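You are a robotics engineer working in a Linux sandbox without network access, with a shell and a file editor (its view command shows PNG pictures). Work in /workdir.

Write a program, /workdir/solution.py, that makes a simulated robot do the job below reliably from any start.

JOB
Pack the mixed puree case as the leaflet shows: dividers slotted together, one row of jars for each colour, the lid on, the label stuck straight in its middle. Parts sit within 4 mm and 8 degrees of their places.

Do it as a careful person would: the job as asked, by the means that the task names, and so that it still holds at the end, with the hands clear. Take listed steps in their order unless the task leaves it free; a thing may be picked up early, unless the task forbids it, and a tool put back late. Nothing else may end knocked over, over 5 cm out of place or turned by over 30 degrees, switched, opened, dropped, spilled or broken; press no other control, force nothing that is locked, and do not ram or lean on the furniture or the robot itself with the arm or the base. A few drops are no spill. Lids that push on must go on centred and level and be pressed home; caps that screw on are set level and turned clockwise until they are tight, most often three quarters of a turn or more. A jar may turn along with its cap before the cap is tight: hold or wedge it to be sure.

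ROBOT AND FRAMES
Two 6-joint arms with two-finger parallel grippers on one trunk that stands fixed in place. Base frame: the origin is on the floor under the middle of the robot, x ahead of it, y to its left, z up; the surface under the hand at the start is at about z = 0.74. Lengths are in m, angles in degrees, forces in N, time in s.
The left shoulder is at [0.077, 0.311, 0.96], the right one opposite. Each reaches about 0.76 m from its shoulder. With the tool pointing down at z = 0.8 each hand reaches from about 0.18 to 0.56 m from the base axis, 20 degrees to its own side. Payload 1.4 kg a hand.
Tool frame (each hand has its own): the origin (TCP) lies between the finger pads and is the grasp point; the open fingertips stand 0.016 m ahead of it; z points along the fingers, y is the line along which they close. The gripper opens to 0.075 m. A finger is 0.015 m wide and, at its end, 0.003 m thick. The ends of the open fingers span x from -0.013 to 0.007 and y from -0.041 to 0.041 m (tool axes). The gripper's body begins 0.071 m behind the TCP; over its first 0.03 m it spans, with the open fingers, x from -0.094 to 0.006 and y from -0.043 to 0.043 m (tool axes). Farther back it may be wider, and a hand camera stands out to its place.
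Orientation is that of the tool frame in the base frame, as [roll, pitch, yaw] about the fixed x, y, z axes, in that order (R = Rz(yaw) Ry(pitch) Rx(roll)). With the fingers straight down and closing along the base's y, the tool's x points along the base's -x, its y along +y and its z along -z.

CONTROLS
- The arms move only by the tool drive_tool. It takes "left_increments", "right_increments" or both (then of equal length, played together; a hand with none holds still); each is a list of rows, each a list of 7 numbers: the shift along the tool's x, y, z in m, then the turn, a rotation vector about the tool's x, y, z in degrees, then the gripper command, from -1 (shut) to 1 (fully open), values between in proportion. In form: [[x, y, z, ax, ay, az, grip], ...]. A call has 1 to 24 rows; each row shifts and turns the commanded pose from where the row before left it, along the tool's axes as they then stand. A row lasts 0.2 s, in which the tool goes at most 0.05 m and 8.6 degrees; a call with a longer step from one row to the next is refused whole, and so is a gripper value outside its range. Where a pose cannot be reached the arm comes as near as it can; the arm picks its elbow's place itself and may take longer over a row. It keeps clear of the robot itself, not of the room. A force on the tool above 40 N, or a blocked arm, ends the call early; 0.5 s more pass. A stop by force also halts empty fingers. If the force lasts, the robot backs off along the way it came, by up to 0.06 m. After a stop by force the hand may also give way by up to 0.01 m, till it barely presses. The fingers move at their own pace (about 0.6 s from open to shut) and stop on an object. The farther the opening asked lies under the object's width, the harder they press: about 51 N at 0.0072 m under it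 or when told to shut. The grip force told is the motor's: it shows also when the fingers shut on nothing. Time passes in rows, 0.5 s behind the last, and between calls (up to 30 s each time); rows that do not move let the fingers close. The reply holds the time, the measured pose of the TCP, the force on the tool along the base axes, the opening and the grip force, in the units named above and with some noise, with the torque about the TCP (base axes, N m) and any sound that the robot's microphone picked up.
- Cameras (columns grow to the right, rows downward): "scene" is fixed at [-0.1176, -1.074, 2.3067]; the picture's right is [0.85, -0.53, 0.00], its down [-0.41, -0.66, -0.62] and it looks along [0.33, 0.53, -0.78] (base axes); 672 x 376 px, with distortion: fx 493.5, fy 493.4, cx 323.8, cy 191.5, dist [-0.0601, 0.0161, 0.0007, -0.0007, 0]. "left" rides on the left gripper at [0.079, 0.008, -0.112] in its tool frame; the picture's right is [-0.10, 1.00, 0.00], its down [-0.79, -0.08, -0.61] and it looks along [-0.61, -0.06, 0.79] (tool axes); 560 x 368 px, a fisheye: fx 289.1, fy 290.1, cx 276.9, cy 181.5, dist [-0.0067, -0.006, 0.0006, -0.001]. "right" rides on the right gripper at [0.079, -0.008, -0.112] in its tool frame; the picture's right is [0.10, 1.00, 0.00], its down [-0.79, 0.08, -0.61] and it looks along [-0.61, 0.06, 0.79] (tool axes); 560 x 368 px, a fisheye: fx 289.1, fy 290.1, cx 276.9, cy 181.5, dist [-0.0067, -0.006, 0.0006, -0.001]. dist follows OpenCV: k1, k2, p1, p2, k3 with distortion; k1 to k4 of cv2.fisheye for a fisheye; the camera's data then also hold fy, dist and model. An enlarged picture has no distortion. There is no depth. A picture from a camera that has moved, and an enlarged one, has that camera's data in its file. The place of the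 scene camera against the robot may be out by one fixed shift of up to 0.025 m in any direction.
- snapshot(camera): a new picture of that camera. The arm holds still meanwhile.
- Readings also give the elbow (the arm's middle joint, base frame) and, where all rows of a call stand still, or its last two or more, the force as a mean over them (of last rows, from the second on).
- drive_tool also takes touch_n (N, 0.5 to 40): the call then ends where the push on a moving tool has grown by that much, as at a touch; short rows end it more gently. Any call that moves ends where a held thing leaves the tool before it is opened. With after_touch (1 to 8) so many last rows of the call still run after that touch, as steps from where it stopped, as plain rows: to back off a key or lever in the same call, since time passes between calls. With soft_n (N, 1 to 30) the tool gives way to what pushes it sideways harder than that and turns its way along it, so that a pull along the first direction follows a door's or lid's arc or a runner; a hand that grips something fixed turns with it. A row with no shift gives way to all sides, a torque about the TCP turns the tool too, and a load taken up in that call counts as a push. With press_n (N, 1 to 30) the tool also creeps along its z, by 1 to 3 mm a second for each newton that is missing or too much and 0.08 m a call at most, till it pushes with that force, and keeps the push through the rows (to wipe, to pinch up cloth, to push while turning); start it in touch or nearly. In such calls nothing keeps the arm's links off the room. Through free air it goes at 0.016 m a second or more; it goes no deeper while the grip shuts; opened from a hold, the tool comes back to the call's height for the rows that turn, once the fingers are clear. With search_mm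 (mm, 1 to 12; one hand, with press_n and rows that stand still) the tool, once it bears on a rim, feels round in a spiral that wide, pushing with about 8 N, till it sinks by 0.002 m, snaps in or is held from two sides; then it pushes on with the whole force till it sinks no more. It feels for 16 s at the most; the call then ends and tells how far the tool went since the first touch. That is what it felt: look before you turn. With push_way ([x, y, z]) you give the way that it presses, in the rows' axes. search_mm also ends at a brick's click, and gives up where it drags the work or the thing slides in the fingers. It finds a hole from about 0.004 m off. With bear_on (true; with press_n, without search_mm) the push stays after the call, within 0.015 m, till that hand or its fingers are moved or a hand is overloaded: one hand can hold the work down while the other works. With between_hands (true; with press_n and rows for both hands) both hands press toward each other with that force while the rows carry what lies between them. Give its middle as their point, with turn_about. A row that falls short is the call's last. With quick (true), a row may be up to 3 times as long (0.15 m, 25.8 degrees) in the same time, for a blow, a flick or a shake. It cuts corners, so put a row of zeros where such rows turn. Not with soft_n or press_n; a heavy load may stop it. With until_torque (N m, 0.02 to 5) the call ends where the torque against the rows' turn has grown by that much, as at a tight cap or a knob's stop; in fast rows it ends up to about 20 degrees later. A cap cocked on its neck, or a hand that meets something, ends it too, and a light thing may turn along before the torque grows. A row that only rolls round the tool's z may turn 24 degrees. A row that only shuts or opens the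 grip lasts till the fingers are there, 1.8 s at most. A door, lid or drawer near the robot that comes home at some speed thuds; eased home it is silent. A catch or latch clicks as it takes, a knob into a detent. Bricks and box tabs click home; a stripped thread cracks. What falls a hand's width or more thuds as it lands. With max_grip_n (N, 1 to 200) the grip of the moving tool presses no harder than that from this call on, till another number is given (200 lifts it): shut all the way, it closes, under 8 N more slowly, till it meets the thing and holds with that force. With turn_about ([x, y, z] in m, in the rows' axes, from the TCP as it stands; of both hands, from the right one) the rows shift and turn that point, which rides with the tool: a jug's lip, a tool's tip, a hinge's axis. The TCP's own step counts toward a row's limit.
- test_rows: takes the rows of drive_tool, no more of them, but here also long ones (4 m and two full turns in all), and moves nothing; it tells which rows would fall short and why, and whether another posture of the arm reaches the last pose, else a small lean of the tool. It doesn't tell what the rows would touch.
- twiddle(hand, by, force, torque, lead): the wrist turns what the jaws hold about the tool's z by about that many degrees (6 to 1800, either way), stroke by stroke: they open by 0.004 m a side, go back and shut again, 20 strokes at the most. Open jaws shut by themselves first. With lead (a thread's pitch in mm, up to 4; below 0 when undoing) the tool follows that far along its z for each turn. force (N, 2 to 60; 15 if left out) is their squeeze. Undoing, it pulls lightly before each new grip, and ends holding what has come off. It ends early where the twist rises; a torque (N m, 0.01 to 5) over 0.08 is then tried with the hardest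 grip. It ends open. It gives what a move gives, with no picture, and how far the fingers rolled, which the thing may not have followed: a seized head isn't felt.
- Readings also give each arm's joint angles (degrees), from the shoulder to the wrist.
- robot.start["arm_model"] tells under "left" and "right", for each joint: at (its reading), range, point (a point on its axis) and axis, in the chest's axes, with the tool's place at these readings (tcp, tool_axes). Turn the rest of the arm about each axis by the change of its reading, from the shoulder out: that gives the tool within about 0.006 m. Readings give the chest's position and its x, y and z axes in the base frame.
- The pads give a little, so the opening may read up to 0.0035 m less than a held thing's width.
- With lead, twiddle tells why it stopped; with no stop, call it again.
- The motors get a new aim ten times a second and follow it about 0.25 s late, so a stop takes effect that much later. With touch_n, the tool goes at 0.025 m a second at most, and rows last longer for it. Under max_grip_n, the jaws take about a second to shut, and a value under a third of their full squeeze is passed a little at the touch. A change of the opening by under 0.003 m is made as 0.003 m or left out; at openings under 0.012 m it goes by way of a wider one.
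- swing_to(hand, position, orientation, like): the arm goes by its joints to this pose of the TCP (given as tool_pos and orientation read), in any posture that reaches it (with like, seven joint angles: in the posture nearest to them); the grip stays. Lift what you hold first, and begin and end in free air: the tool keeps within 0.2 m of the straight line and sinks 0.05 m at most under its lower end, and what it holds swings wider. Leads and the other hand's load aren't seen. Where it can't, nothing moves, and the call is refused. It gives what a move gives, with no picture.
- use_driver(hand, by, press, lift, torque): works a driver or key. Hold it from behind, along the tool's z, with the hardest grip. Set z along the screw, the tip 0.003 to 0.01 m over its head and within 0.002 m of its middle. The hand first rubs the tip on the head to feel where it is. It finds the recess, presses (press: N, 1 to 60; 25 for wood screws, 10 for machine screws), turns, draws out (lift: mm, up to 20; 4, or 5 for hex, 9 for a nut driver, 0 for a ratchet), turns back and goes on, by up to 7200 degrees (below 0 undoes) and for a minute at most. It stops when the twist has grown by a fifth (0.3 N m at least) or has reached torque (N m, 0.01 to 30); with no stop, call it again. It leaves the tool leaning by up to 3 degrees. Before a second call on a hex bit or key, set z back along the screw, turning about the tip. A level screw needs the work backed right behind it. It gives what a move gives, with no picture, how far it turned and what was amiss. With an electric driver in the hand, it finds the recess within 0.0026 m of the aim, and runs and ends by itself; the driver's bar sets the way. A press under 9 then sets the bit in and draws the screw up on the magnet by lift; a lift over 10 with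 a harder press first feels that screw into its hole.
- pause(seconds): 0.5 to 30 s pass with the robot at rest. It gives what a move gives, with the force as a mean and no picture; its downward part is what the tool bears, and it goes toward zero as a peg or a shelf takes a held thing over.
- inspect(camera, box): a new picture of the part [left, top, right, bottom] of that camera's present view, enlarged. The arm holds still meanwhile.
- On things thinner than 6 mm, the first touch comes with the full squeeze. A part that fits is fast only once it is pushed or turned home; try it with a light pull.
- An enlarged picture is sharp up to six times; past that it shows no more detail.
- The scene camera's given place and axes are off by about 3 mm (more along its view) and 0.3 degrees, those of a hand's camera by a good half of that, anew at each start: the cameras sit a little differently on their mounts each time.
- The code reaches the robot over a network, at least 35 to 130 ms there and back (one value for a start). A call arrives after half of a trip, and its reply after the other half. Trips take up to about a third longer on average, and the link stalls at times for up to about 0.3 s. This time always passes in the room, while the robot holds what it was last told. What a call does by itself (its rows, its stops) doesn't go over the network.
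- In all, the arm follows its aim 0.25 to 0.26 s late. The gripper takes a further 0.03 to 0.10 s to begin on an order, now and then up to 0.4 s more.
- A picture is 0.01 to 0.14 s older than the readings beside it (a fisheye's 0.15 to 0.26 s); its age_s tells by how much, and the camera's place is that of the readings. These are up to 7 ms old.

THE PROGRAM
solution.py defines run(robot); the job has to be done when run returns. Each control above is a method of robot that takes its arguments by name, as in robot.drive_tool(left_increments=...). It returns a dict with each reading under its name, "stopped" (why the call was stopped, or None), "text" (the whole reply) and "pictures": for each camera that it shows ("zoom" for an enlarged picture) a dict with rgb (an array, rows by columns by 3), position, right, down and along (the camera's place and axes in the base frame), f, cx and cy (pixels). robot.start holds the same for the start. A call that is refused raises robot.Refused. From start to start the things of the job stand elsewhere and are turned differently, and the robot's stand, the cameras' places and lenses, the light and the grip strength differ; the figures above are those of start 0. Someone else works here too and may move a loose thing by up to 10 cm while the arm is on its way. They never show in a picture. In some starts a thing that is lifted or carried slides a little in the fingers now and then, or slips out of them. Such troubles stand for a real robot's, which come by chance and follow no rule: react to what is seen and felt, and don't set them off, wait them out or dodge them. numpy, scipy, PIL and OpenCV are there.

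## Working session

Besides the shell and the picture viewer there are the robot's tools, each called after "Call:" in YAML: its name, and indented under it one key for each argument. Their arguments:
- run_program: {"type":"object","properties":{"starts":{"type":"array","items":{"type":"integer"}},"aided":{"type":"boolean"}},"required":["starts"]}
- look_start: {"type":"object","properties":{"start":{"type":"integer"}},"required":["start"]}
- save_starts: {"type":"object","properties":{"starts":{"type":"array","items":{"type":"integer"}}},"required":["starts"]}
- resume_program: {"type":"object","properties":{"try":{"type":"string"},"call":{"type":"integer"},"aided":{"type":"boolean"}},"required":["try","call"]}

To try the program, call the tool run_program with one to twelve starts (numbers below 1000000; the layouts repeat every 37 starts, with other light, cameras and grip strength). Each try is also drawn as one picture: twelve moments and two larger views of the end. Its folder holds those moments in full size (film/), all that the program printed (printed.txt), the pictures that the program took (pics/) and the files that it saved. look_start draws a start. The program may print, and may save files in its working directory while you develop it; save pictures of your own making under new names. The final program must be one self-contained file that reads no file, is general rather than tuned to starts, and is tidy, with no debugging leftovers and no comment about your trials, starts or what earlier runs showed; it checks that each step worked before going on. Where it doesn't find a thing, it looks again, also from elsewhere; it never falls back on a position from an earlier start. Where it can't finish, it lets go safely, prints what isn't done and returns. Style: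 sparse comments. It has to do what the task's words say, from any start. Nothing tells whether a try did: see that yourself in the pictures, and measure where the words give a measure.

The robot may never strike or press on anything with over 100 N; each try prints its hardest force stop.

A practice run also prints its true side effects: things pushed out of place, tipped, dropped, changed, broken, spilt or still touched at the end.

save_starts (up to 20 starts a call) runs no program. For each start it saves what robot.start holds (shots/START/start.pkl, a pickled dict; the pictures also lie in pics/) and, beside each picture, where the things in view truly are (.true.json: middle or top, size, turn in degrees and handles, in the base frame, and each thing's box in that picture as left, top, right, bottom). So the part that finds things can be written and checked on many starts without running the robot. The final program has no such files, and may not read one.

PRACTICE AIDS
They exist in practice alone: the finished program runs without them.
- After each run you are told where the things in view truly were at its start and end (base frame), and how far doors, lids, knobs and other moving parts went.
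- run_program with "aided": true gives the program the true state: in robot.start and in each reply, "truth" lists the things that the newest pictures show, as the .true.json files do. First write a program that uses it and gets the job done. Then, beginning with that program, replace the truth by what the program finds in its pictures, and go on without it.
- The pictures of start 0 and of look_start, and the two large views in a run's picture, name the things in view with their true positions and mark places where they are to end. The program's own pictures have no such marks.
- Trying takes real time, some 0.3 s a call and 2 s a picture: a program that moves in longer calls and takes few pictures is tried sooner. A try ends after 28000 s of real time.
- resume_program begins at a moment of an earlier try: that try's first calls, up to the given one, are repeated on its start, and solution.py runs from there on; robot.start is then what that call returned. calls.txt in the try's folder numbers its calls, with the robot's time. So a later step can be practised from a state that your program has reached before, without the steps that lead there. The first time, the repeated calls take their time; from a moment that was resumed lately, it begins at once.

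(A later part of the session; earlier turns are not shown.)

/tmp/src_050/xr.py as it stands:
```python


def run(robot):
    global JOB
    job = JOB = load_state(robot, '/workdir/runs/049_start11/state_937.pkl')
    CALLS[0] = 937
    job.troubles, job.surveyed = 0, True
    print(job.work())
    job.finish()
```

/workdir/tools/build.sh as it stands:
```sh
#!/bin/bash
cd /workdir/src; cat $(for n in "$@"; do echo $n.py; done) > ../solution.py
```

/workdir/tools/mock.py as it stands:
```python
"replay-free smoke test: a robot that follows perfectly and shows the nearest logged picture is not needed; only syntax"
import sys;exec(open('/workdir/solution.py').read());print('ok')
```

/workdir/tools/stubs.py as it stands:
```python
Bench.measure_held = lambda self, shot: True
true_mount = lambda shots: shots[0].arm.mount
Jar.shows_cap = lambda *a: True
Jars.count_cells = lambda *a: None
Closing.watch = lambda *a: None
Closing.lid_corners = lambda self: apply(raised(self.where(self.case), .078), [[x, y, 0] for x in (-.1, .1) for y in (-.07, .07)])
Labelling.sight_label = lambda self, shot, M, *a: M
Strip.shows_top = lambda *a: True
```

```bash
cd /workdir; cat src/lid.py src/shift.py
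```

```text
LID_DEEP, DIPS = .017, D([12, 18, 24, 30, 36, 42])
IN_GRIP = np.diag([.004, .004, .004, .09, .05, .05]) ** 2


def on_skirt(hinge, turn, roll, dip=0., half=Lid.H / 2):
    """The hand's pose with the skirt's lower edge on its lower finger, dipped about that edge."""
    return hinge @ pose(R=ry(dip) @ rz(turn)) @ pose([LID_DEEP, 0, half], pinch(0, 0, roll)) @ pose([.003, 0, -.016])


def lid_grips():
    """Places on the skirt's lower edge (x points inward) with the hand's turn and roll there."""
    lid, body = Room([(pose(), Lid.solids[0])], [], []), hand_balls('right', 40)
    for k, (a, b) in enumerate([(Lid.B, Lid.A), (Lid.A, Lid.B)] * 2):
        for along, turn, roll in product(np.linspace(.02 - b, b - .02, 2 * int(b / .03)), D(range(-45, 46, 15)), D([90, -90])):
            grip = pose(R=rz((k + 1) * np.pi / 2)) @ pose([-a, along, -Lid.H]), turn, roll
            if lid.gap(carry(on_skirt(*grip), body[body[:, 3] > 0]), -1) > .008:
                yield grip


def lid_jaws(dip):
    """The opening at which both fingers touch the level lid."""
    return (Lid.H + LID_DEEP * np.sin(dip)) / np.cos(dip)


def backed(T, by, up=0.):
    return shifted(T, [*-by * T[:2, 2] / np.hypot(*T[:2, 2]), up])


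def lid_path(in_hand, turn, slope):
    """The hand's poses in the case's frame: beside it, over it, dipped, hooked, let down and drawn away."""
    corner = np.sign(inv(in_hand)[:2, 3])
    far = pose([*-corner * [Lid.A - Lid.WALL, Lid.B - Lid.WALL], -Lid.H])
    lean = rotmat(slope * np.r_[corner[::-1] * [Lid.A, -Lid.B], 0] / np.hypot(Lid.A, Lid.B))
    poses = [turn @ pose([*-corner * np.add(Case.OUTER, out), Case.H + height], lean) @ inv(in_hand @ far)
             for height, out in ((.025, -.03), (.012, .005), (-.016, .005), (-.016, -.002), (-.025, -.002))]
    return np.array(poses + [backed(poses[-1], .035, .004)])


def lid_paths(in_hand):
    return [(turn, slope, lid_path(in_hand, turn, slope)) for slope in D([9, 11, 13, 16]) for turn in (pose(), HALF_TURN)]


class Closing(Jars):
    """Takes the lid by its edge, hooks the far corner on the case and lets it down."""

    def lid_put(self, paths, room, limit=99):
        """The easiest way to put the lid on: strain (about 1 if the joints are at ease), turn and slope."""
        arm, C, ways = self.right, self.where(self.case), []
        for turn, slope, path in paths:
            if self.reaches(arm, C @ path[4]):
                ease = [min(space / .14, (D(66) / (abs(q[4] - np.pi / 2) + .01)) ** 4) for q, space in map(arm.solve, C @ path)]
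                ways.append((1 / max(min(*ease, D(11) / slope), .001) + slope, turn, slope, path))
        for strain, turn, slope, path in sorted(ways, key=lambda way: way[0]):
            if strain < limit and all(self.allows(arm, room, T, .036, .001) for T in C @ path[::-1]):
                return strain, turn, slope
        return None

    def lid_approach(self, grip, dip):
        """The hand's poses: above and beside the skirt, level with it, round it."""
        L = self.where(self.lid)
        T, inward = L @ on_skirt(*grip, dip, lid_jaws(dip) / 2), (L @ grip[0])[:3, 0]
        return [shifted(T, [0, 0, up] - back * inward) for back, up in ((.03, .05), (.028, .002), (0, 0))]

    def lid_lift(self, grip, dip, slope):
        """The hand's poses that raise the lid's edge until the lid lies flat between the fingers."""
        poses = []
        for s in np.linspace(0, 1, 4):
            hinge = grip[0] @ pose([.16 * (1 - np.cos(s * slope)), 0, .16 * np.sin(s * slope)])
            poses.append(self.where(self.lid) @ on_skirt(hinge, *grip[1:], dip + s * (slope - dip), lid_jaws((1 - s) * dip) / 2))
        return poses + [raised(poses[-1], .05 + .1 * slope)]

    def lid_pick(self, room, grip):
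        """The least dips of the hand for taking the lid by a grip and for carrying it off, or None."""
        for dip in DIPS:
            if all(self.allows(self.right, room, T, lid_jaws(dip) + .012, .002) for T in self.lid_approach(grip, dip)[::-1]):
                for slope in DIPS:
                    if all(self.allows(self.right, room, T, .04, .002) for T in self.lid_lift(grip, dip, slope)):
                        return dip, slope
                return None
        return None

    def lid_holds(self):
        """The grips that the lid allows where it lies, with their paths to the case."""
        room = self.room(self.right, [self.lid, self.case, *self.strips, *self.jars], True)
        return [(grip, lid_paths(inv(on_skirt(*grip)))) for grip in lid_grips() if self.lid_pick(room, grip)]

    def lid_plans(self, holds, limit=99):
        """The ways to bring the lid: strain, grip and dips. A steep and skew pinch may turn the lid."""
        room = self.room(self.right, [self.lid], True)
        for grip, paths in holds:
            put = self.lid_put(paths, room, limit)
            dips = put and self.lid_pick(room, grip)
            if dips and (strain := max(put[0], sin(dips[0]) * sin(abs(grip[1])) / .13) + sum(dips) / 6) < limit:
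                yield strain, grip, *dips

    def fetch_lid(self):
        arm = self.right
        self.park(self.left)
        arm.fingers(.075)
        self.stand(self.lid, self.where(self.lid), .002 if self.lid in self.standing else .01)
        self.circle(arm, self.lid, [(20, 30, .28), (0, 40, .24)])
        plans = list(self.lid_plans(self.lid_holds())) or list(self.tight().lid_plans(self.tight().lid_holds()))
        if not plans:
            raise Trouble('there is no way to take the lid to the case')
        LOG('note', 'strain', min(plan[0] for plan in plans))
        self.lift_lid(*min(plans, key=lambda plan: plan[0])[1:])

    def lift_lid(self, grip, dip, slope):
        arm = self.right
        LOG('note', 'lid plan', self.where(self.lid) @ grip[0], np.degrees([*grip[1:], dip, slope]))
        arm.fingers(lid_jaws(dip) + .012)
        self.travel(arm, self.lid_approach(grip, dip)[0])
        if not self.check(self.picture(arm), self.lid, .4):
            raise Trouble('the lid is not where it was')
        _, beside, T = self.lid_approach(grip, dip)
        arm.line(beside, .008)
        arm.settle(beside, .0015)
        arm.line(T, .004)
        arm.settle(T, .0015)
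        try:
            if arm.fingers(0, 9, 5) < .022:
                raise Trouble('the fingers missed the lid')
        except Trouble:
            arm.fingers(lid_jaws(dip) + .012, rows=3)
            arm.line(beside, .008)
            raise
        LOG('pinched', arm.opening, lid_jaws(dip))
        path = self.lid_lift(grip, dip, slope)
        arm.held, arm.in_hand, arm.came = self.lid, inv(on_skirt(*grip)), [beside] + path
        self.standing.remove(self.lid)
        arm.through(path[1:-1], .006)
        arm.fingers(0, 25, 3)
        arm.line(path[-1], .01)

    def watch(self, arm, shot, spread):
        """Measure how a hand holds its thing, in a picture from the other hand."""
        fit = fit_thing(shot, arm.held, inv(shot.camera()) @ arm.tool() @ arm.in_hand, seen_from(arm.in_hand, spread))
        LOG('watch', arm.held.name, fit)
        if not fit or fit['share'] < .5:
            raise Trouble(f'the {arm.held.name} is not seen in the hand')
        arm.in_hand = inv(arm.tool()) @ shot.camera() @ fit['T']

    def put_lid(self):
        arm, eye = self.right, self.left
        way = self.tight().lid_put(lid_paths(arm.in_hand), self.room(arm, alone=True))
        if not way:
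            raise Trouble('the lid does not reach the case')

        def goal(k):
            return self.where(self.case) @ lid_path(arm.in_hand, *way[1:])[k]
        corner = -np.sign(inv(arm.in_hand)[:3, 3]) * [Lid.A, Lid.B, 0]
        rise = .04 * self.reaches(arm, goal(0), .04)
        self.stand_by(eye, self.case, (0, 0, .09), (.32, 0, 42), lambda: [raised(goal(0), rise), goal(4)])
        self.travel(arm, raised(goal(0), rise))
        shot = self.picture(eye)
        self.watch(arm, shot, IN_GRIP)
        rim, cover = Case(), Room([(arm.tool() @ arm.in_hand, Lid.solids[0])], [], [])
        rim.enough = 14
        if not self.check(shot, rim, .5, cover) and not self.troubles:
            raise Trouble('the case is not seen under the lid')
        try:
            arm.through([goal(0), goal(1)], .008)
            self.watch(arm, self.picture(eye), IN_GRIP / 9)
            arm.settle(goal(1), .002, apply(arm.in_hand, corner))
            for k in (2, 3, 4):
                arm.line(goal(k), .003)
                LOG('lid', k, arm.miss(goal(k), apply(arm.in_hand, corner))[0] * 1e3, arm.miss(goal(k))[0] * 1e3)
            self.let_go(arm, .036)
        finally:
            if not arm.held:
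                self.lid.z = self.lid.level = TABLE + Case.H + Lid.WALL
                self.stand(self.lid, self.where(self.case), .003)
                self.lid_on = True
        arm.line(goal(5), .005)
        self.park(eye)
        self.withdraw(arm)

    def lid_corners(self):
        """Places near the corners of the lid, as it lies on the case."""
        arm = self.right
        arm.fingers(.075)
        for turn in (0, 30, -30):
            shot = self.look(arm, self.where(self.lid)[:3, 3], .28, turn, 25)
            spread = np.diag([.005, .005, .009, .06, .05, .03]) ** 2
            fit = fit_thing(shot, self.lid, inv(shot.camera()) @ raised(self.where(self.lid), .006), spread)
            LOG('lid on', fit)
            if fit and fit['share'] > .7:
                L = shot.camera() @ fit['T']
                self.stand(self.lid, L, .003)
                return apply(L, [[x, y, 0] for x in (-.1, .1) for y in (-.07, .07)])
            self.spot(self.lid, [shot])
        raise Trouble('the lid is not seen on the case')

    def seat_lid(self):
        """Work the lid down where it rides high, then press it home."""
        self.park(self.left)
        for _ in range(5):
            corners = self.lid_corners()
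            middle, heights = corners.mean(0), corners[:, 2] - self.lid.z
            LOG('corners', heights * 1e3, (middle - self.where(self.case)[:3, 3])[:2] * 1e3)
            if heights.max() < .004:
                self.press([middle], .014)
                self.closed = self.lid_corners()[:, 2].max() < self.lid.z + .003
                if self.closed:
                    return
            else:
                high = corners[heights > heights.max() - .005].mean(0)
                drag = (self.where(self.case)[:3, 3] - middle + .14 * (high - middle)) * [1, 1, 0]
                self.press([(high + middle) / 2], .007, drag * min(1 + .002 / np.linalg.norm(drag), .05 / np.linalg.norm(drag)))
        raise Trouble('the lid does not go home')

    def close_case(self):
        if not self.lid_on:
            if not self.right.held:
                self.fetch_lid()
            self.put_lid()
        self.seat_lid()


WALL_JAWS = .016
STANDARDS = (7, .11, 1.9), (99, .075, 50)


def wall_grips():
    """The hand's poses on the top of the case's walls."""
    c = Case
    places = [(x, (c.B + c.OUTER[1]) / 2, 0) for x in (0, -c.PITCH, c.PITCH, -.09, .09)]
    places += [((c.A + c.OUTER[0]) / 2, y, np.pi / 2) for y in (0, -c.PITCH / 2, c.PITCH / 2, -.06, .06)]
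    for (x, y, heading), F, back, tilt in product(places, (pose(), HALF_TURN), (0, np.pi), D([16, 5, 28, 40])):
        yield F @ pose([x, y, c.H - .013], aim(heading + back, tilt)) @ inv(TIP)


class Shifting(Labelling):
    """Slides the case a little where the hands can't do all the work at its place."""

    def imagine(self, case, gone=()):
        """A copy of what is known, with the case at another pose and some things gone from the table."""
        trial = copy(self)
        trial.cal, trial.packed = copy(self.cal), dict(self.packed)
        trial.standing = [thing for thing in self.standing if thing not in gone]
        trial.cal.x, trial.cal.P = self.cal.x.copy(), self.cal.P.copy()
        trial.cal.put('case', case)
        return trial

    def loaded(self):
        return sum(thing.weight for thing in self.packed) > .4

    def can_pick(self, jar, gone=()):
        P = self.where(jar)[:3, 3]
        return any(any(self.holds(arm, self.room(arm, [jar, *gone], True), P, WIDE_JAWS + .004)) for arm in self.arms.values())

    def shadowed(self, case, spare=0.):
        """The jars that the case would keep the hands from, at a pose or that much nearer to them."""
        jars = []
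        for jar in self.standing:
            way = (self.where(jar) - case)[:3, 3]
            if isinstance(jar, Jar) and np.linalg.norm(way) < .3:
                trial = self.imagine(shifted(case, spare * way / np.linalg.norm(way)))
                trial.margin += 5 * spare
                if not trial.can_pick(jar) and self.can_pick(jar, [self.case, *self.packed]):
                    jars.append(jar)
        return jars

    def workable(self, case, lid_holds, margin, strain, gone=()):
        """Whether all that is left to do can be done with the case at that pose."""
        trial, arm = self.imagine(case, self.jars), self.right
        trial.margin = margin
        if arm.held is self.lid:
            if not trial.lid_put(lid_paths(arm.in_hand), trial.room(arm, alone=True), strain):
                return False
        elif not any(trial.lid_plans(lid_holds, strain)):
            return False
        trial.standing = [thing for thing in self.standing if thing not in gone]
        for strip in self.strips:
            if strip in self.rack.strips and not trial.plan_strip(strip):
                return False
            if arm.held is strip and not trial.strip_seats(strip, inv(arm.in_hand)):
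                return False
            trial.packed[strip] = self.seat(strip)
        trial = trial.imagine(case, self.jars)
        for colour in Jar.HUES:
            jars = [jar for jar in self.jars if jar.colour == colour and jar not in self.packed]
            trial.packed.update(zip(jars, self.open_cells(colour)))
            for jar in jars:
                cell = trial.packed.pop(jar)
                if not any(trial.puts(cell)):
                    return False
                trial.packed[jar] = cell
        return any(trial.label_plans(raised(case, Case.H + Lid.WALL)))

    def in_the_way(self, case):
        """The things that the case would meet on its way to a pose."""
        balls = np.concatenate([carry(between(self.where(self.case), case, s), outline_balls(Case.solids)) for s in (.25, .5, .75, 1)])
        met = []
        for thing in self.standing:
            T = self.where(thing)
            if isinstance(thing, Jar):
                if np.hypot(*(balls[:, :2] - T[:2, 3]).T).min() < .04:
                    met.append(thing)
            elif thing is not self.case:
                if (abs(apply(inv(T), balls[:, :3])[:, :2]) < thing.GROUND).all(1).any():
                    met.append(thing)
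        return met

    def plan_shift(self, budget, *demands):
        """The nearest pose of the case that suits, the jars in its way, and a hand's grip to slide it by."""
        C, turns = self.where(self.case), [0] if self.loaded() else range(-24, 25, 8)
        steps = np.array([0, .015, .03, .044, .06, .08, .1, .125, .15, .18])
        moves = [(np.hypot(dx, dy) / .04 + 1.5 * (np.hypot(dx, dy) > .045) + abs(turn) / 25, dx, dy, turn) for turn in turns
                 for dx in np.r_[steps, -steps[1:]] for dy in (0, .03, -.03, .06, -.06, .1, -.1)]
        best, deadline = (budget, None), time.process_time() + 90
        for cost, dx, dy, turn in sorted(moves)[1:]:
            if cost > best[0] or time.process_time() > deadline:
                break
            T = pose(C[:3, 3] + [dx, dy, 0], rz(D(turn)) @ C[:3, :3])
            met = self.in_the_way(T)
            if cost + len(met) < best[0] and all(isinstance(thing, Jar) for thing in met) and self.workable(T, *demands, met):
                met += [jar for jar in self.shadowed(T, .012) if jar not in met]
                if cost + len(met) < best[0] and self.plan_slide(T, met) and all(self.plan_clear(jar, T) for jar in met):
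                    best = cost + len(met), (T, met)
        return best[1]

    def plan_slide(self, case, gone=()):
        """A free hand and its grip on a wall for sliding the case to a pose."""
        C, load, plans = self.where(self.case), sum(thing.weight for thing in self.packed), []
        way = (inv(C) @ case)[:3, 3]
        for arm in self.arms.values():
            rooms = [trial.room(arm, gone, True) for trial in (self, self.imagine(case))]
            for G in wall_grips() if not arm.held else ():
                if all(self.reaches(arm, T @ G, .04) and self.fits(arm, room, T @ G, WALL_JAWS, .001) for T, room in zip((C, case), rooms)):
                    lever = abs(np.cross(way, G[:3, 3])[2]) / (np.linalg.norm(way) + .001)
                    plans.append(((.3 + load) * lever / .03 + .2 / min(arm.solve(T @ G)[1] for T in (C, case)), arm, G))
        return min(plans, key=lambda plan: plan[0])[1:] if plans else None

    def plan_clear(self, jar, case):
        """A way to stand a jar where the case won't meet it: hand, tilt, heading, spot and heading there."""
        picks, later = self.picks(jar), self.imagine(case)
        clear = {tuple(P) for P in later.free_spots(jar)}
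        spots = [P for P in self.free_spots(jar) if picks and tuple(P) in clear]
        for P in sorted(spots, key=lambda P: np.linalg.norm(P - self.where(jar)[:3, 3])):
            there = self.picks(jar, P)
            ways = [(picks[key][0] + there[key][0], key) for key in picks if key in there and not key[0].held]
            if ways and later.picks(jar, P):
                key = min(ways, key=lambda way: way[0])[1]
                return *key, picks[key][1], P, there[key][1]
        return None

    def clear_jar(self, jar, case):
        plan = self.plan_clear(jar, case)
        if plan is None:
            raise Trouble(f'there is nowhere to put the {jar.name}')
        arm, tilt, heading, *there = plan
        LOG('clear', jar.name, there[0] * 1e3)
        self.lift_jar(arm, jar, heading, tilt)
        self.stand_jar(arm, jar, *there)

    def slide_case(self, case):
        plan = self.plan_slide(case)
        if plan is None:
            raise Trouble('there is no way to slide the case')
        arm, G = plan
        self.park(arm.partner)
        self.cal.loosen('case')
        self.circle(arm, self.case, [(0, 33, .24)])
        C = self.where(self.case)
        LOG('note', 'slide', arm.hand, C, case, G)
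        arm.fingers(WALL_JAWS)
        self.travel(arm, raised(C @ G, .04))
        if not self.check(self.picture(arm), self.case, .35):
            raise Trouble('the case is not where it was')
        C = self.where(self.case)
        arm.line(C @ G, .006)
        arm.settle(C @ G, .0015)
        learnt = arm.bias.copy(), arm.friction.copy()
        try:
            if not .001 < arm.fingers(0, 40, 4) < .012:
                raise Trouble('the fingers missed the wall of the case')
            lead = np.zeros(3)
            for _ in range(7):
                arm.line(shifted(case @ G, lead), .004)
                short = arm.miss(case @ G)[0] * [1, 1, 0]
                LOG('slid', arm.opening, short * 1e3, lead * 1e3)
                if np.linalg.norm(short) < .003 or short @ lead < 0:
                    break
                lead += short * min(1, .012 / np.linalg.norm(short))
        finally:
            arm.bias, arm.friction = learnt
            arm.relax()
            arm.fingers(WALL_JAWS, rows=3)
            self.stand(self.case, arm.tool() @ inv(G))
        arm.line(raised(arm.tool(), .05), .008)
        arm.fingers(.075)
        self.circle(arm, self.case, [(0, 33, .26), (25, 28, .22)])
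        self.park(arm)

    def unblock(self):
        """Move a jar aside that keeps the hands from all jars of the next colour."""
        jars = [jar for jar in self.jars if jar in self.standing]
        due = [jar for jar in jars if jar.colour == jars[0].colour]
        if not any(map(self.can_pick, due)):
            for jar, other in product(due, jars[len(due):]):
                if self.can_pick(jar, [other]) and self.can_pick(other):
                    return self.clear_jar(other, self.where(self.case))

    def arrange(self):
        """See to it that the case stands where the hands can finish it."""
        holds = self.lid_holds() if self.lid in self.standing else []
        for _ in range(4):
            case = self.where(self.case)
            standards, self.arranged = STANDARDS[self.arranged:], True
            for budget, margin, strain in standards:
                if self.workable(case, holds, .07, 1.1 * strain) and not self.shadowed(case, .002):
                    return
                if plan := self.plan_shift(budget, holds, margin, strain):
                    break
            else:
                return
            case, jars = plan
            for jar in jars:
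                self.clear_jar(jar, case)
            self.slide_case(case)
```

```bash
cd /workdir/tools; cat sim.py; cat b.sh res.sh; (timeout 550 env OMP_NUM_THREADS=1 python sim.py 14 > /tmp/s14.txt 2>&1 &) ; (timeout 550 env OMP_NUM_THREADS=1 python sim.py 13 > /tmp/s13.txt 2>&1 &); sleep 2
```

```text
"""offline kinematic mock: python3 tools/sim.py [-v] starts...  (runs solution.py w/o dbg, perception bypassed)"""
import sys,json,pickle,traceback,time,os
import numpy as np
np.set_printoptions(precision=1,suppress=True,linewidth=200)
src=open('/workdir/solution.py').read().split('\nimport pickle, traceback')[0]
verbose='-v' in sys.argv
g={'LOG':(lambda *a:print('  ',*[('%.4g'%x if isinstance(x,float) else x) for x in a]) if verbose else None)}
g['traceback']=traceback
g['save_state']=lambda *a:None
exec(compile(src,'solution.py','exec'),g);globals().update({k:v for k,v in g.items() if not k.startswith('__')})
class Refused(Exception): pass
class Fake:
    Refused=Refused
    def __init__(s,start):
        s.start=pickle.load(open(f'/workdir/shots/{start}/start.pkl','rb'))
        s.cmd={h:reading(s.start,h) for h in SIDE};s.q={h:ik(h,s.cmd[h])[0] for h in SIDE};s.open={h:.075 for h in SIDE};s.calls=0;s.rows=0;s.pics=0;s.worst=[]
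    def reply(s):
        r={'stopped':None,'text':''}
        for h in SIDE:
            T=fk(h,s.q[h]);r[h+'_tool_pos']=T[:3,3];r[h+'_orientation']=Rot.from_matrix(T[:3,:3]).as_euler('xyz',degrees=True);r[h+'_opening']=s.open[h];r[h+'_wrist_force']=[0,0,0]
        s.calls+=1;return r
    def drive_tool(s,left_increments=None,right_increments=None,**o):
        for h,rows in (('left',left_increments),('right',right_increments)):
            if not rows: continue
            assert 1<=len(rows)<=24
            arm=s.job.arms[h]
            for r in rows:
                assert np.linalg.norm(r[:3])<=.05 and np.linalg.norm(r[3:6])<=8.6 and -1<=r[6]<=1,r
                s.cmd[h]=nudge(s.cmd[h],np.r_[r[:3],np.radians(r[3:6])]);qc=ik(h,s.cmd[h])[0];qc=qc-arm.sag(qc)
                f=np.radians([[.35,1.1,.2,.9,.65,.6],[.35,1.1,1.1,.4,.65,.6]])
                s.q[h]=np.clip(s.q[h],qc-f[0],qc+f[1]);s.rows+=1
                want=(r[6]+1)/2*.075
                s.open[h]=max(want,s.width(h) if want<.001 else 0)
        return s.reply()
    def width(s,h):
        arm=s.job.arms[h]
        if arm.held: t=arm.held
        else:
            P=apply(arm.tool(),[0,0,.012]);things=s.job.standing+s.job.rack.strips+list(s.job.packed)
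            def dist(t):
                p=apply(inv(s.job.where(t)),P);return min(np.linalg.norm(np.maximum(abs(p-c)-hh,0)) for c,hh in t.solids)
            t=min(things,key=dist)
            if dist(t)>.006: return 0.
        return {Strip:.0023,Jar:.042,Lid:.026,Label:.0001,Case:.007,Rack:.01}[type(t)]
    def swing_to(s,hand,position,orientation):
        s.cmd[hand]=pose(position,Rot.from_euler('xyz',orientation,degrees=True).as_matrix());return s.reply()
    def pause(s,seconds): return s.reply()
class Pic:
    def __init__(s,arm): s.arm,s.hand=arm,arm.hand;s.C=arm.tool()@arm.mount
    def camera(s): return s.C
def layout(start):
    real=f'/workdir/layouts/{start%37}.pkl'
    if os.path.exists(real): return pickle.load(open(real,'rb'))
    t=json.load(open(f'/workdir/shots/{start}/pics/000_scene.true.json'));t=t if isinstance(t,list) else t['things']
    P=lambda k,z=.74:pose([*k['centre'][:2],z],rz(np.radians(k['yaw'])));rng=np.random.default_rng(start)
    L={'case':P(t[0]),'rack':P(t[3])};c,r=L['case'][:3,3],L['rack'][:3,3]
    L['lid']=pose([r[0]+.225,min(r[1]-.06,c[1]-.3),.7965],rz(np.radians(rng.uniform(80,100))))
    jars=[np.array(k['centre'][:2]) for k in t[6:]]
    for _ in range(999):
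        p=np.array([c[0]+rng.uniform(.13,.22),c[1]+rng.uniform(.34,.45)])
        if all(np.linalg.norm(p+[.02,0]-j)>.11 for j in jars): break
    L['label']=pose([*p,.815],rz(np.radians(rng.uniform(-100,-80))))
    while len(jars)<12:
        p=c[:2]+rng.uniform([-.17,-.2],[.15,.5])
        if all(np.linalg.norm(p-j)>.09 for j in jars) and all((abs(apply(inv(L[k]),[*p,0])[:2])>m).any() for k,m in (('case',[.165,.133]),('rack',[.16,.12]),('lid',[.17,.14]),('label',[.1,.13]))): jars.append(p)
    for i,k in enumerate(rng.permutation(12)): L[f'{list(Jar.HUES)[i//4]} jar {i%4+1}']=pose([*jars[k],.74])
    return L
def simulate(start,run=None):
    robot=Fake(start);L=layout(start)
    init=Bench.__init__
    def new(self,r): init(self,r);r.job=self
    def picture(self,arm): robot.pics+=1;return Pic(arm)
    def spot(self,thing,shots,**o):
        if thing not in self.standing: self.stand(thing,L[thing.name])
        return True
    def count(self,shots,*a,**o):
        for j in self.jars:
            if j not in self.standing and j not in self.packed: self.stand(j,L[j.name])
        return True
    Bench.__init__,Bench.picture,Bench.check,Bench.spot,Bench.count_jars=new,picture,lambda *a,**k:True,spot,count
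    if os.path.exists('/workdir/tools/stubs.py'): exec(open('/workdir/tools/stubs.py').read(),g)
    t=time.time();log=[];old=g['LOG'];g['LOG']=lambda *a:(log.append(a),old(*a))
    try: (run(robot,L) if run else g['run'](robot));out='ok'
    except Exception as e: out=traceback.format_exc()[-900:] if verbose else repr(e)+' '+'>'.join(f.name for f in traceback.extract_tb(e.__traceback__)[2:])
    Bench.__init__=init;g['LOG']=old
    drops=[round(a[5][2]*1e3) for a in log if a[0]=='direct']
    print(start,np.round(L['case'][:2,3]*1e3),round(np.degrees(yaw_of(L['case']))),out,'| calls',robot.calls,'pics',robot.pics,'detours',sum(a[0]=='detour' for a in log),'drops',drops,*[a[2] for a in log if a[:2]==('note','trouble')],*['slide %s %s %d'%(a[2],np.round((a[4]-a[3])[:2,3]*1e3),np.degrees(wrap(yaw_of(a[4])-yaw_of(a[3])))) for a in log if a[:2]==('note','slide')],'cleared',sum(a[0]=='clear' for a in log),'%.0fs'%(time.time()-t),flush=True)
if __name__=='__main__':
    for s in [int(a) for a in sys.argv[1:] if a!='-v']: simulate(s)
cd /workdir; tools/build.sh kin view track shot arm world find models room bench strips jars lid label shift job "$@" dbg && python3 tools/mock.py
#!/bin/bash
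# res.sh RUN CALL [python statements] : solution.py resumes from that saved state
cat > /workdir/src/xr.py <<EOF


def run(robot):
    global JOB
    job = JOB = load_state(robot, '/workdir/runs/$1/state_$2.pkl')
    CALLS[0] = $2
    job.troubles, job.surveyed = 0, True
    ${3:-print(job.work())}
    job.finish()
EOF
/workdir/tools/b.sh xr
```

```bash
sleep 240; cat /tmp/s14.txt /tmp/s13.txt; cd /workdir; cat src/label.py
```

```text
14 [402. -55.] 92 ok | calls 730 pics 139 detours 0 drops [0, 0, 0, 6, 0, 0, 0, 0, 0, 0, 6, 12] slide right [44.  0.] 23 cleared 0 38s
13 [ 581. -188.] 83 ok | calls 769 pics 165 detours 0 drops [0, 0, 9, 6, 0, 0, 0, 0, 0, 9, 15, 15] there is nowhere to put the purple jar 3 slide right [-125.    0.] 23 cleared 2 130s


LABEL_JAWS, FLAP, OVER_LABEL = .024, -.0127, (.24, 0, 12)
ON_FINGER = np.diag([.003, .003, .002, .1, .1, .1]) ** 2
ON_LID = np.diag([.003, .003, .0003, .15, .01, .04]) ** 2


def on_label(side, turn, roll, dip=0., twist=0.):
    """The hand's pose on a near corner of the label; the twist starts the peel."""
    return pose([side * .028, -.025, 0], ry(-side * twist) @ rx(-dip) @ pinch(np.pi / 2 + turn, 0, roll)) @ inv(TIP)


def laying(grip, dip, slope, height=0.):
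    """The hand's pose over the label's place, with the flap at a dip and the rest sloping down to the far edge."""
    run = Label.B - FLAP
    return pose([0, Label.B - run * np.cos(slope), height + run * np.sin(slope)], rx(-dip)) @ pose([0, -FLAP, 0]) @ grip


def undrooped(in_hand):
    """The hand's pose on the held label's flap, and the angle by which the rest droops."""
    up = np.array([0, np.sign(in_hand[1, 2]), 0])
    along = in_hand[:3, 0] * [1, 0, 1] / np.hypot(in_hand[0, 0], in_hand[2, 0])
    grip = pose([0, FLAP, 0]) @ inv(pose(apply(in_hand, [0, FLAP, 0]), np.c_[along, np.cross(up, along), up]))
    return grip, -np.arcsin((grip @ in_hand)[2, 1])


class Labelling(Closing):
    """Peels the label off by a corner and rolls it onto the lid."""

    def label_path(self, place, grip, dip):
        """The hand's poses: high over the lid, far edge down, laid up to the flap, drawn away."""
        poses = [place @ laying(grip, dip, slope, height) for slope, height in ((dip, .022), (dip, 0), (0, .001))]
        return poses + [backed(poses[-1], .03, .008)]

    def label_plans(self, top):
        """The ways to bring the label to a lid that lies at top: cost, pinch, turn on the lid and dip there."""
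        arm, W = self.left, self.where(self.label)
        room, lid = self.room(arm, [self.label], True), Room([(top, Lid.solids[0])], [], [])
        for side, turn, roll in product((-1, 1), D(range(-8, 41, 8)), D([90, -90])):
            grip = side, side * turn, roll
            T = W @ on_label(*grip, D(25), D(9))
            poses = [backed(T, .035), T, raised(T, .05), W @ on_label(*grip, D(25), D(18))]
            if not (self.reaches(arm, poses[3]) and all(self.allows(arm, room, P, LABEL_JAWS, .002) for P in poses[:3])):
                continue
            for F, dip in product((pose(), HALF_TURN), D([29, 36, 43])):
                path = self.label_path(top @ F, on_label(*grip), dip)
                space = min(arm.solve(P)[1] for P in poses + path)
                if space > self.margin and self.fits(arm, lid, raised(path[2], .004), .008, .002):
                    for cost, _ in self.viewpoints(self.right, top[:3, 3], *OVER_LABEL, path[::2]):
                        yield .1 / space + abs(turn - D(8)) + 3 * dip + cost / 5, grip, F, dip
                        break

    def peel(self, W, grip):
        """Lift the pinched corner in small steps; whether the label came along."""
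        arm = self.left
        for twist in D([9, 18]):
            for height in (.006, .012, .018, .025, .032, .04):
                T = raised(W @ on_label(*grip, D(25), twist), height)
                arm.line(T, .003)
                LOG('peel', height, arm.miss(T, TIP[:3, 3])[0] * 1e3)
                if arm.miss(T, TIP[:3, 3])[0][2] > .008:
                    break
            else:
                return True
        return False

    def fetch_label(self):
        arm = self.left
        self.park(self.right)
        arm.fingers(.075)
        self.cal.loosen('label', .004, .03)
        self.circle(arm, self.label, [(-25, 35, .18), (20, 42, .18)])
        plans = list(self.label_plans(self.where(self.lid))) or list(self.tight().label_plans(self.where(self.lid)))
        if not plans:
            raise Trouble('there is no way to take the label to the lid')
        _, grip, self.label_turn, self.label_dip = min(plans, key=lambda plan: plan[0])
        LOG('note', 'label plan', self.where(self.label), grip[0], np.degrees([*grip[1:], self.label_dip]))
        G = raised(on_label(*grip, D(25), D(9)), -.002)
        arm.fingers(LABEL_JAWS)
        self.travel(arm, backed(self.where(self.label) @ G, .045, .03))
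        if not self.check(self.picture(arm), self.label, .5):
            raise Trouble('the label is not where it was')
        W = self.where(self.label)
        arm.line(backed(W @ G, .03), .008)
        arm.settle(backed(W @ G, .03), .002)
        arm.line(W @ G, .004)
        arm.settle(W @ G, .0015, TIP[:3, 3])
        arm.fingers(0, 50, 4)
        if not self.peel(W, grip):
            arm.line(W @ G, .004)
            arm.fingers(LABEL_JAWS, rows=3)
            arm.line(backed(W @ G, .035), .006)
            raise Trouble('the label does not come off its feeder')
        arm.held, arm.in_hand = self.label, inv(on_label(*grip))
        self.standing.remove(self.label)
        arm.came = [backed(W @ G, .035), W @ G, raised(W @ G, .06)]
        arm.line(arm.came[-1], .006)

    def sight_label(self, shot, M, spread, pivot, part):
        """Fit the label beyond y = part, likely at M from its place with a spread about a pivot; None if it isn't seen."""
        T, cov = self.cal.expect(shot, 'lid')
        lid = fit_thing(shot, self.lid, T, 4 * cov)
        if not lid or lid['share'] < .5:
            raise Trouble('the lid is not where it was')
        place = lid['T'] @ self.label_turn
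        fit = fit_thing(shot, Label(part), place @ M, seen_from(pose(-pivot), spread))
        LOG('sight', lid, fit, *([inv(place) @ fit['T'] @ pose([0, Label.B, 0])] if fit else []))
        return inv(place) @ fit['T'] if fit and fit['share'] > .6 else None

    def lay_label(self):
        """Set the far edge down and lower the rest onto the lid, keeping the edge on its line by sight."""
        arm, eye, dip = self.left, self.right, self.label_dip

        def ahead():
            return self.label_path(self.where(self.lid) @ self.label_turn, inv(arm.in_hand), dip)
        LOG('state', self)
        self.travel(arm, ahead()[0])
        self.stand_by(eye, self.lid, (0, 0, 0), OVER_LABEL, lambda: ahead()[::2])
        arm.line(ahead()[0], .008)
        place, far = self.where(self.lid) @ self.label_turn, np.array([0, Label.B, 0])
        for height, scale in ((.009, 1), (.004, .3), (0, .3)):
            M = self.sight_label(self.picture(eye), inv(place) @ arm.tool() @ arm.in_hand, scale ** 2 * ON_FINGER,
                                 inv(arm.in_hand)[:3, 3], -Label.B if scale == 1 else FLAP)
            if M is None:
                arm.held = None
                raise Trouble('the label is not seen in the hand')
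            arm.in_hand = inv(arm.tool()) @ place @ M
            grip, droop = undrooped(arm.in_hand)
            T = place @ laying(grip, dip, dip + droop, height)
            arm.line(T, .003)
            arm.settle(T, .0007, apply(arm.in_hand, far))
            LOG('hover', np.degrees(droop), arm.miss(T, apply(arm.in_hand, far))[0] @ place[:3, :3] * 1e3)
        fix = np.zeros(3)
        for slope in (dip + droop) * np.array([.8, .55, .3, 0, 0]):
            T = place @ pose(fix) @ laying(grip, dip, slope, .001)
            arm.line(T, .002)
            arm.settle(T, .0007, TIP[:3, 3], 4)
            M = self.sight_label(self.picture(eye), pose(far, rx(-slope / 2)) @ pose(-far), ON_LID, far, -FLAP)
            miss = arm.miss(T, TIP[:3, 3])[0] @ place[:3, :3]
            LOG('lay', np.degrees(slope), fix * 1e3, miss * 1e3)
            if M is not None:
                fix = np.clip(fix - .8 * (apply(M, far) - far + miss) * [1, 1, 0], -.003, .003)
        if miss[2] < -.005:
            raise Trouble('the label does not get down to the lid')
        self.release_label(apply(place, [0, .022, 0]))

    def release_label(self, P):
        """Draw the fingers from under the label while the other hand pins it at P."""
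        arm, pin = self.left, self.right
        arm.held = None
        room = self.room(pin, [self.lid, self.case, *self.packed])
        T = next((T for _, (T,) in self.touches([pin], [P], .006) if self.allows(pin, room, T, 0, .002)), None)
        LOG('note', 'pin', T)
        if T is not None:
            pin.fingers(0, 20)
            self.travel(pin, raised(T, .03))
            pin.line(raised(T, .008), .008)
            pin.line(raised(T, -.006), .003, 3)
        self.let_go(arm, .012)
        arm.line(backed(arm.tool(), .03, .008), .003)
        pin.line(raised(pin.tool(), .03), .004)
        self.park(pin)
        self.withdraw(arm)

    def inspect_label(self):
        """The label's pose from its place; None if it isn't seen there."""
        eye = self.right
        eye.fingers(.075)
        self.park(self.left)
        for turn in (0, 35, -35):
            shot, = self.circle(eye, self.lid, [(turn, 15, .24)])
            M = self.sight_label(shot, pose(), np.diag([.005, .005, .001, .03, .03, .08]) ** 2, np.zeros(3), -Label.B)
            if M is not None:
                LOG('laid', M)
                return M
        return None

    def find_label(self):
        """A label that isn't on the lid is still on its feeder, or clings to the fingers."""
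        arm = self.left
        self.park(self.right)
        if not self.spot(self.label, [self.look(arm, self.where(self.label)[:3, 3], .18, 0, 35)]):
            arm.fingers(0, 50, 4)
            arm.held = self.label

    def stick_label(self):
        if self.label in self.standing:
            self.fetch_label()
        if self.left.held:
            self.lay_label()
        if self.inspect_label() is None:
            self.find_label()
            raise Trouble('the label is not seen on the lid')
        L = self.where(self.lid)
        spots = sorted(product(np.linspace(-.03, .03, 4), repeat=2), key=lambda p: np.hypot(*p))
        self.press(apply(L, [[x, y, 0] for x, y in spots]), .008)
        M = self.inspect_label()
        if M is None or np.linalg.norm((self.where(self.lid) - L)[:3, 3]) > .008:
            raise Trouble('the label has moved under the pressing')
        self.stuck = True
        shift, turn = np.hypot(*M[:2, 3]), abs(np.degrees(yaw_of(M)))
        if shift > .004 or turn > 8:
            print(f'Not done: the label is stuck {shift * 1000:.0f} mm and {turn:.0f} degrees from its place.')
```

```bash
cd /workdir; tools/b.sh x3
```

```text
ok
```

Call:
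run_program:
  starts: [14,1,6,7,16,18]
  aided: true

```text
start 14: the program ran to its end; ended at 1720 s after 1090 calls; force stops 0; side effects: none; picture: runs/051_start14/film.png
truly, at the start (base frame, m): puree case middle [0.401, -0.051, 0.777], turned -88.0 degrees; long divider strip middle [0.24, -0.299, 0.772], turned -100.0 degrees; long divider strip middle [0.269, -0.304, 0.772], turned -100.0 degrees; short divider strip middle [0.299, -0.309, 0.773], turned -100.0 degrees; short divider strip middle [0.328, -0.315, 0.773], turned -100.0 degrees; short divider strip middle [0.358, -0.32, 0.773], turned -100.0 degrees; puree jar middle [0.432, 0.235, 0.774], turned -135.0 degrees; puree jar middle [0.337, 0.394, 0.774], turned -156.0 degrees; puree jar middle [0.287, 0.53, 0.774], turned -69.0 degrees; puree jar middle [0.248, -0.021, 0.774], turned 36.0 degrees; puree jar middle [0.393, 0.506, 0.774], turned 81.0 degrees; puree jar middle [0.605, 0.104, 0.774], turned -173.0 degrees; puree jar middle [0.342, 0.314, 0.774], turned 10.0 degrees; puree jar middle [0.272, 0.166, 0.774], turned -146.0 degrees; puree jar middle [0.447, 0.347, 0.774], turned 121.0 degrees; puree jar middle [0.487, 0.491, 0.774], turned 0.0 degrees
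truly, at the end (base frame, m): puree case middle [0.428, -0.058, 0.777], turned -65.0 degrees; case lid middle [0.427, -0.057, 0.804], turned -65.0 degrees; case label middle [0.429, -0.058, 0.818], turned -65.0 degrees; strip holder middle [0.303, -0.31, 0.752], turned -101.0 degrees; lid rest middle [0.52, -0.357, 0.767], turned -79.0 degrees; nozzle cap middle [0.352, 0.675, 0.749], turned -55.0 degrees; label feeder middle [0.629, 0.354, 0.777], turned -98.0 degrees

start 1: the program ran to its end; ended at 1608 s after 1025 calls; force stops 0; side effects: none; picture: runs/051_start1/film.png
truly, at the start (base frame, m): puree case middle [0.477, -0.153, 0.777], turned 179.0 degrees; long divider strip middle [0.248, -0.398, 0.772], turned -89.0 degrees; long divider strip middle [0.278, -0.397, 0.772], turned -89.0 degrees; short divider strip middle [0.308, -0.397, 0.773], turned -89.0 degrees; short divider strip middle [0.338, -0.396, 0.773], turned -89.0 degrees; short divider strip middle [0.368, -0.396, 0.773], turned -89.0 degrees; puree jar middle [0.261, 0.265, 0.774], turned 54.0 degrees; puree jar middle [0.39, 0.066, 0.774], turned 88.0 degrees; puree jar middle [0.445, 0.169, 0.774], turned -21.0 degrees; puree jar middle [0.26, -0.019, 0.774], turned 20.0 degrees; puree jar middle [0.415, 0.437, 0.774], turned 136.0 degrees; puree jar middle [0.551, 0.062, 0.774], turned -138.0 degrees; puree jar middle [0.336, 0.167, 0.774], turned 143.0 degrees; puree jar middle [0.299, 0.075, 0.774], turned 122.0 degrees; puree jar middle [0.428, 0.311, 0.774], turned 160.0 degrees; puree jar middle [0.28, 0.402, 0.774], turned 118.0 degrees
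truly, at the end (base frame, m): puree case middle [0.481, -0.148, 0.777], turned 179.0 degrees; case lid middle [0.48, -0.147, 0.804], turned -1.0 degrees; case label middle [0.479, -0.146, 0.818], turned 179.0 degrees; strip holder middle [0.31, -0.397, 0.752], turned -89.0 degrees; nozzle cap middle [0.352, 0.625, 0.749], turned -55.0 degrees; nozzle cap middle [0.282, 0.665, 0.749], turned -95.0 degrees; lid rest middle [0.552, -0.398, 0.767], turned -86.0 degrees; nozzle cap middle [0.352, 0.71, 0.749], turned -75.0 degrees; nozzle cap middle [0.282, 0.75, 0.749], turned -115.0 degrees; label feeder middle [0.573, 0.286, 0.777], turned -88.0 degrees

start 6: the program ran to its end; ended at 1594 s after 1030 calls; force stops 0; side effects: none; picture: runs/051_start6/film.png
truly, at the start (base frame, m): puree case middle [0.447, -0.078, 0.777], turned -84.0 degrees; long divider strip middle [0.324, -0.343, 0.772], turned -88.0 degrees; long divider strip middle [0.354, -0.342, 0.772], turned -88.0 degrees; short divider strip middle [0.384, -0.341, 0.773], turned -88.0 degrees; short divider strip middle [0.414, -0.34, 0.773], turned -88.0 degrees; short divider strip middle [0.444, -0.338, 0.773], turned -88.0 degrees; puree jar middle [0.414, 0.485, 0.774], turned -48.0 degrees; puree jar middle [0.506, 0.186, 0.774], turned -1.0 degrees; puree jar middle [0.374, 0.313, 0.774], turned 0.0 degrees; puree jar middle [0.61, -0.022, 0.774], turned 65.0 degrees; puree jar middle [0.294, 0.239, 0.774], turned -90.0 degrees; puree jar middle [0.414, 0.206, 0.774], turned 94.0 degrees; puree jar middle [0.625, 0.441, 0.774], turned -172.0 degrees; puree jar middle [0.292, -0.103, 0.774], turned -48.0 degrees; puree jar middle [0.549, 0.388, 0.774],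 turned -100.0 degrees; puree jar middle [0.312, 0.503, 0.774], turned -26.0 degrees
truly, at the end (base frame, m): puree case middle [0.43, -0.051, 0.777], turned -61.0 degrees; case lid middle [0.43, -0.052, 0.804], turned -60.0 degrees; case label middle [0.61, 0.307, 0.816], turned -63.0 degrees; strip holder middle [0.385, -0.341, 0.752], turned -88.0 degrees; nozzle cap middle [0.402, 0.625, 0.749], turned -55.0 degrees; nozzle cap middle [0.332, 0.665, 0.749], turned -95.0 degrees; nozzle cap middle [0.402, 0.71, 0.749], turned -75.0 degrees; nozzle cap middle [0.332, 0.75, 0.749], turned -115.0 degrees; lid rest middle [0.596, -0.389, 0.767], turned -85.0 degrees
Not done: label. Gave up because the label is not seen on the lid.

start 7: the program ran to its end; ended at 1305 s after 720 calls; force stops 0; side effects: none; picture: runs/051_start7/film.png
truly, at the start (base frame, m): puree case middle [0.356, -0.059, 0.777], turned -176.0 degrees; long divider strip middle [0.263, -0.35, 0.772], turned -79.0 degrees; long divider strip middle [0.293, -0.345, 0.772], turned -79.0 degrees; short divider strip middle [0.322, -0.339, 0.773], turned -79.0 degrees; short divider strip middle [0.352, -0.333, 0.773], turned -79.0 degrees; short divider strip middle [0.381, -0.327, 0.773], turned -79.0 degrees; puree jar middle [0.476, 0.328, 0.774], turned 78.0 degrees; puree jar middle [0.359, 0.449, 0.774], turned -79.0 degrees; puree jar middle [0.307, 0.211, 0.774], turned -81.0 degrees; puree jar middle [0.568, -0.131, 0.774], turned -127.0 degrees; puree jar middle [0.263, 0.385, 0.774], turned 118.0 degrees; puree jar middle [0.317, 0.13, 0.774], turned -134.0 degrees; puree jar middle [0.465, 0.235, 0.774], turned 43.0 degrees; puree jar middle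 [0.539, 0.063, 0.774], turned 12.0 degrees; puree jar middle [0.455, 0.453, 0.774], turned -152.0 degrees; puree jar middle [0.385, 0.351, 0.774], turned -159.0 degrees
truly, at the end (base frame, m): puree case middle [0.358, -0.033, 0.777], turned 161.0 degrees; long divider strip middle [0.35, -0.061, 0.77], turned -19.0 degrees; long divider strip middle [0.369, -0.007, 0.77], turned -19.0 degrees; short divider strip middle [0.306, -0.015, 0.769], turned 72.0 degrees; short divider strip middle [0.359, -0.034, 0.769], turned 72.0 degrees; short divider strip middle [0.414, -0.052, 0.769], turned 70.0 degrees; puree jar middle [0.476, 0.328, 0.774], turned 78.0 degrees; puree jar middle [0.359, 0.449, 0.774], turned -79.0 degrees; puree jar middle [0.307, 0.211, 0.774], turned -81.0 degrees; puree jar middle [0.568, -0.131, 0.774], turned -127.0 degrees; puree jar middle [0.263, 0.385, 0.774], turned 118.0 degrees; puree jar middle [0.317, 0.13, 0.774], turned -134.0 degrees; puree jar middle [0.465, 0.235, 0.774], turned 43.0 degrees; puree jar middle [0.539, 0.063, 0.774], turned 12.0 degrees; puree jar middle [0.433, 0.51, 0.765], turned -158.0 degrees; puree jar middle [0.403, 0.013, 0.778], turned 99.0 degrees
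Not done: purple jar 4, green jar 1, green jar 2, green jar 3, green jar 4, orange jar 1, orange jar 2, orange jar 3, orange jar 4, lid, label. Gave up because a purple jar is not to be seen.

start 16: the program ran to its end; ended at 1747 s after 1114 calls; force stops 0; side effects: none; picture: runs/051_start16/film.png
truly, at the start (base frame, m): puree case middle [0.499, -0.128, 0.777], turned -86.0 degrees; long divider strip middle [0.339, -0.388, 0.772], turned -92.0 degrees; long divider strip middle [0.369, -0.389, 0.772], turned -92.0 degrees; short divider strip middle [0.399, -0.39, 0.773], turned -92.0 degrees; short divider strip middle [0.429, -0.391, 0.773], turned -92.0 degrees; short divider strip middle [0.459, -0.392, 0.773], turned -92.0 degrees; puree jar middle [0.552, 0.279, 0.774], turned -173.0 degrees; puree jar middle [0.65, 0.036, 0.774], turned 43.0 degrees; puree jar middle [0.35, 0.153, 0.774], turned 67.0 degrees; puree jar middle [0.35, -0.061, 0.774], turned 29.0 degrees; puree jar middle [0.452, 0.412, 0.774], turned -61.0 degrees; puree jar middle [0.556, 0.149, 0.774], turned 161.0 degrees; puree jar middle [0.391, 0.254, 0.774], turned 145.0 degrees; puree jar middle [0.659, -0.096, 0.774], turned 154.0 degrees; puree jar middle [0.58, 0.418, 0.774], turned 10.0 degrees; puree jar middle [0.432, 0.1, 0.774], turned -78.0 degrees
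truly, at the end (base frame, m): puree case middle [0.544, -0.131, 0.777], turned -110.0 degrees; case lid middle [0.546, -0.13, 0.804], turned -110.0 degrees; case label middle [0.545, -0.13, 0.818], turned -110.0 degrees; strip holder middle [0.398, -0.39, 0.752], turned -92.0 degrees; nozzle cap middle [0.382, 0.615, 0.749], turned -95.0 degrees; nozzle cap middle [0.452, 0.575, 0.749], turned -55.0 degrees; nozzle cap middle [0.382, 0.7, 0.749], turned -115.0 degrees; nozzle cap middle [0.452, 0.66, 0.749], turned -75.0 degrees; lid rest middle [0.628, -0.46, 0.767], turned -70.0 degrees

start 18: the program ran to its end; ended at 1577 s after 1048 calls; force stops 0; side effects: none; picture: runs/051_start18/film.png
truly, at the start (base frame, m): puree case middle [0.446, -0.048, 0.777], turned 176.0 degrees; long divider strip middle [0.342, -0.352, 0.772], turned -91.0 degrees; long divider strip middle [0.372, -0.353, 0.772], turned -91.0 degrees; short divider strip middle [0.402, -0.354, 0.773], turned -91.0 degrees; short divider strip middle [0.432, -0.354, 0.773], turned -91.0 degrees; short divider strip middle [0.462, -0.355, 0.773], turned -91.0 degrees; puree jar middle [0.405, 0.458, 0.774], turned 167.0 degrees; puree jar middle [0.573, 0.237, 0.774], turned 67.0 degrees; puree jar middle [0.633, 0.121, 0.774], turned -12.0 degrees; puree jar middle [0.634, -0.109, 0.774], turned -100.0 degrees; puree jar middle [0.361, 0.369, 0.774], turned -123.0 degrees; puree jar middle [0.49, 0.212, 0.774], turned -168.0 degrees; puree jar middle [0.529, 0.367, 0.774], turned -13.0 degrees; puree jar middle [0.369, 0.109, 0.774], turned 51.0 degrees; puree jar middle [0.666, 0.433, 0.774], turned 13.0 degrees; puree jar middle [0.377, 0.204, 0.774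], turned -125.0 degrees
truly, at the end (base frame, m): puree case middle [0.448, -0.049, 0.777], turned 175.0 degrees; case lid middle [0.45, -0.048, 0.804], turned -5.0 degrees; case label middle [0.449, -0.048, 0.818], turned 175.0 degrees; strip holder middle [0.403, -0.354, 0.752], turned -92.0 degrees; nozzle cap middle [0.382, 0.665, 0.749], turned -95.0 degrees; nozzle cap middle [0.452, 0.625, 0.749], turned -55.0 degrees; nozzle cap middle [0.452, 0.71, 0.749], turned -75.0 degrees; nozzle cap middle [0.382, 0.75, 0.749], turned -115.0 degrees; lid rest middle [0.613, -0.388, 0.767], turned -81.0 degrees
```

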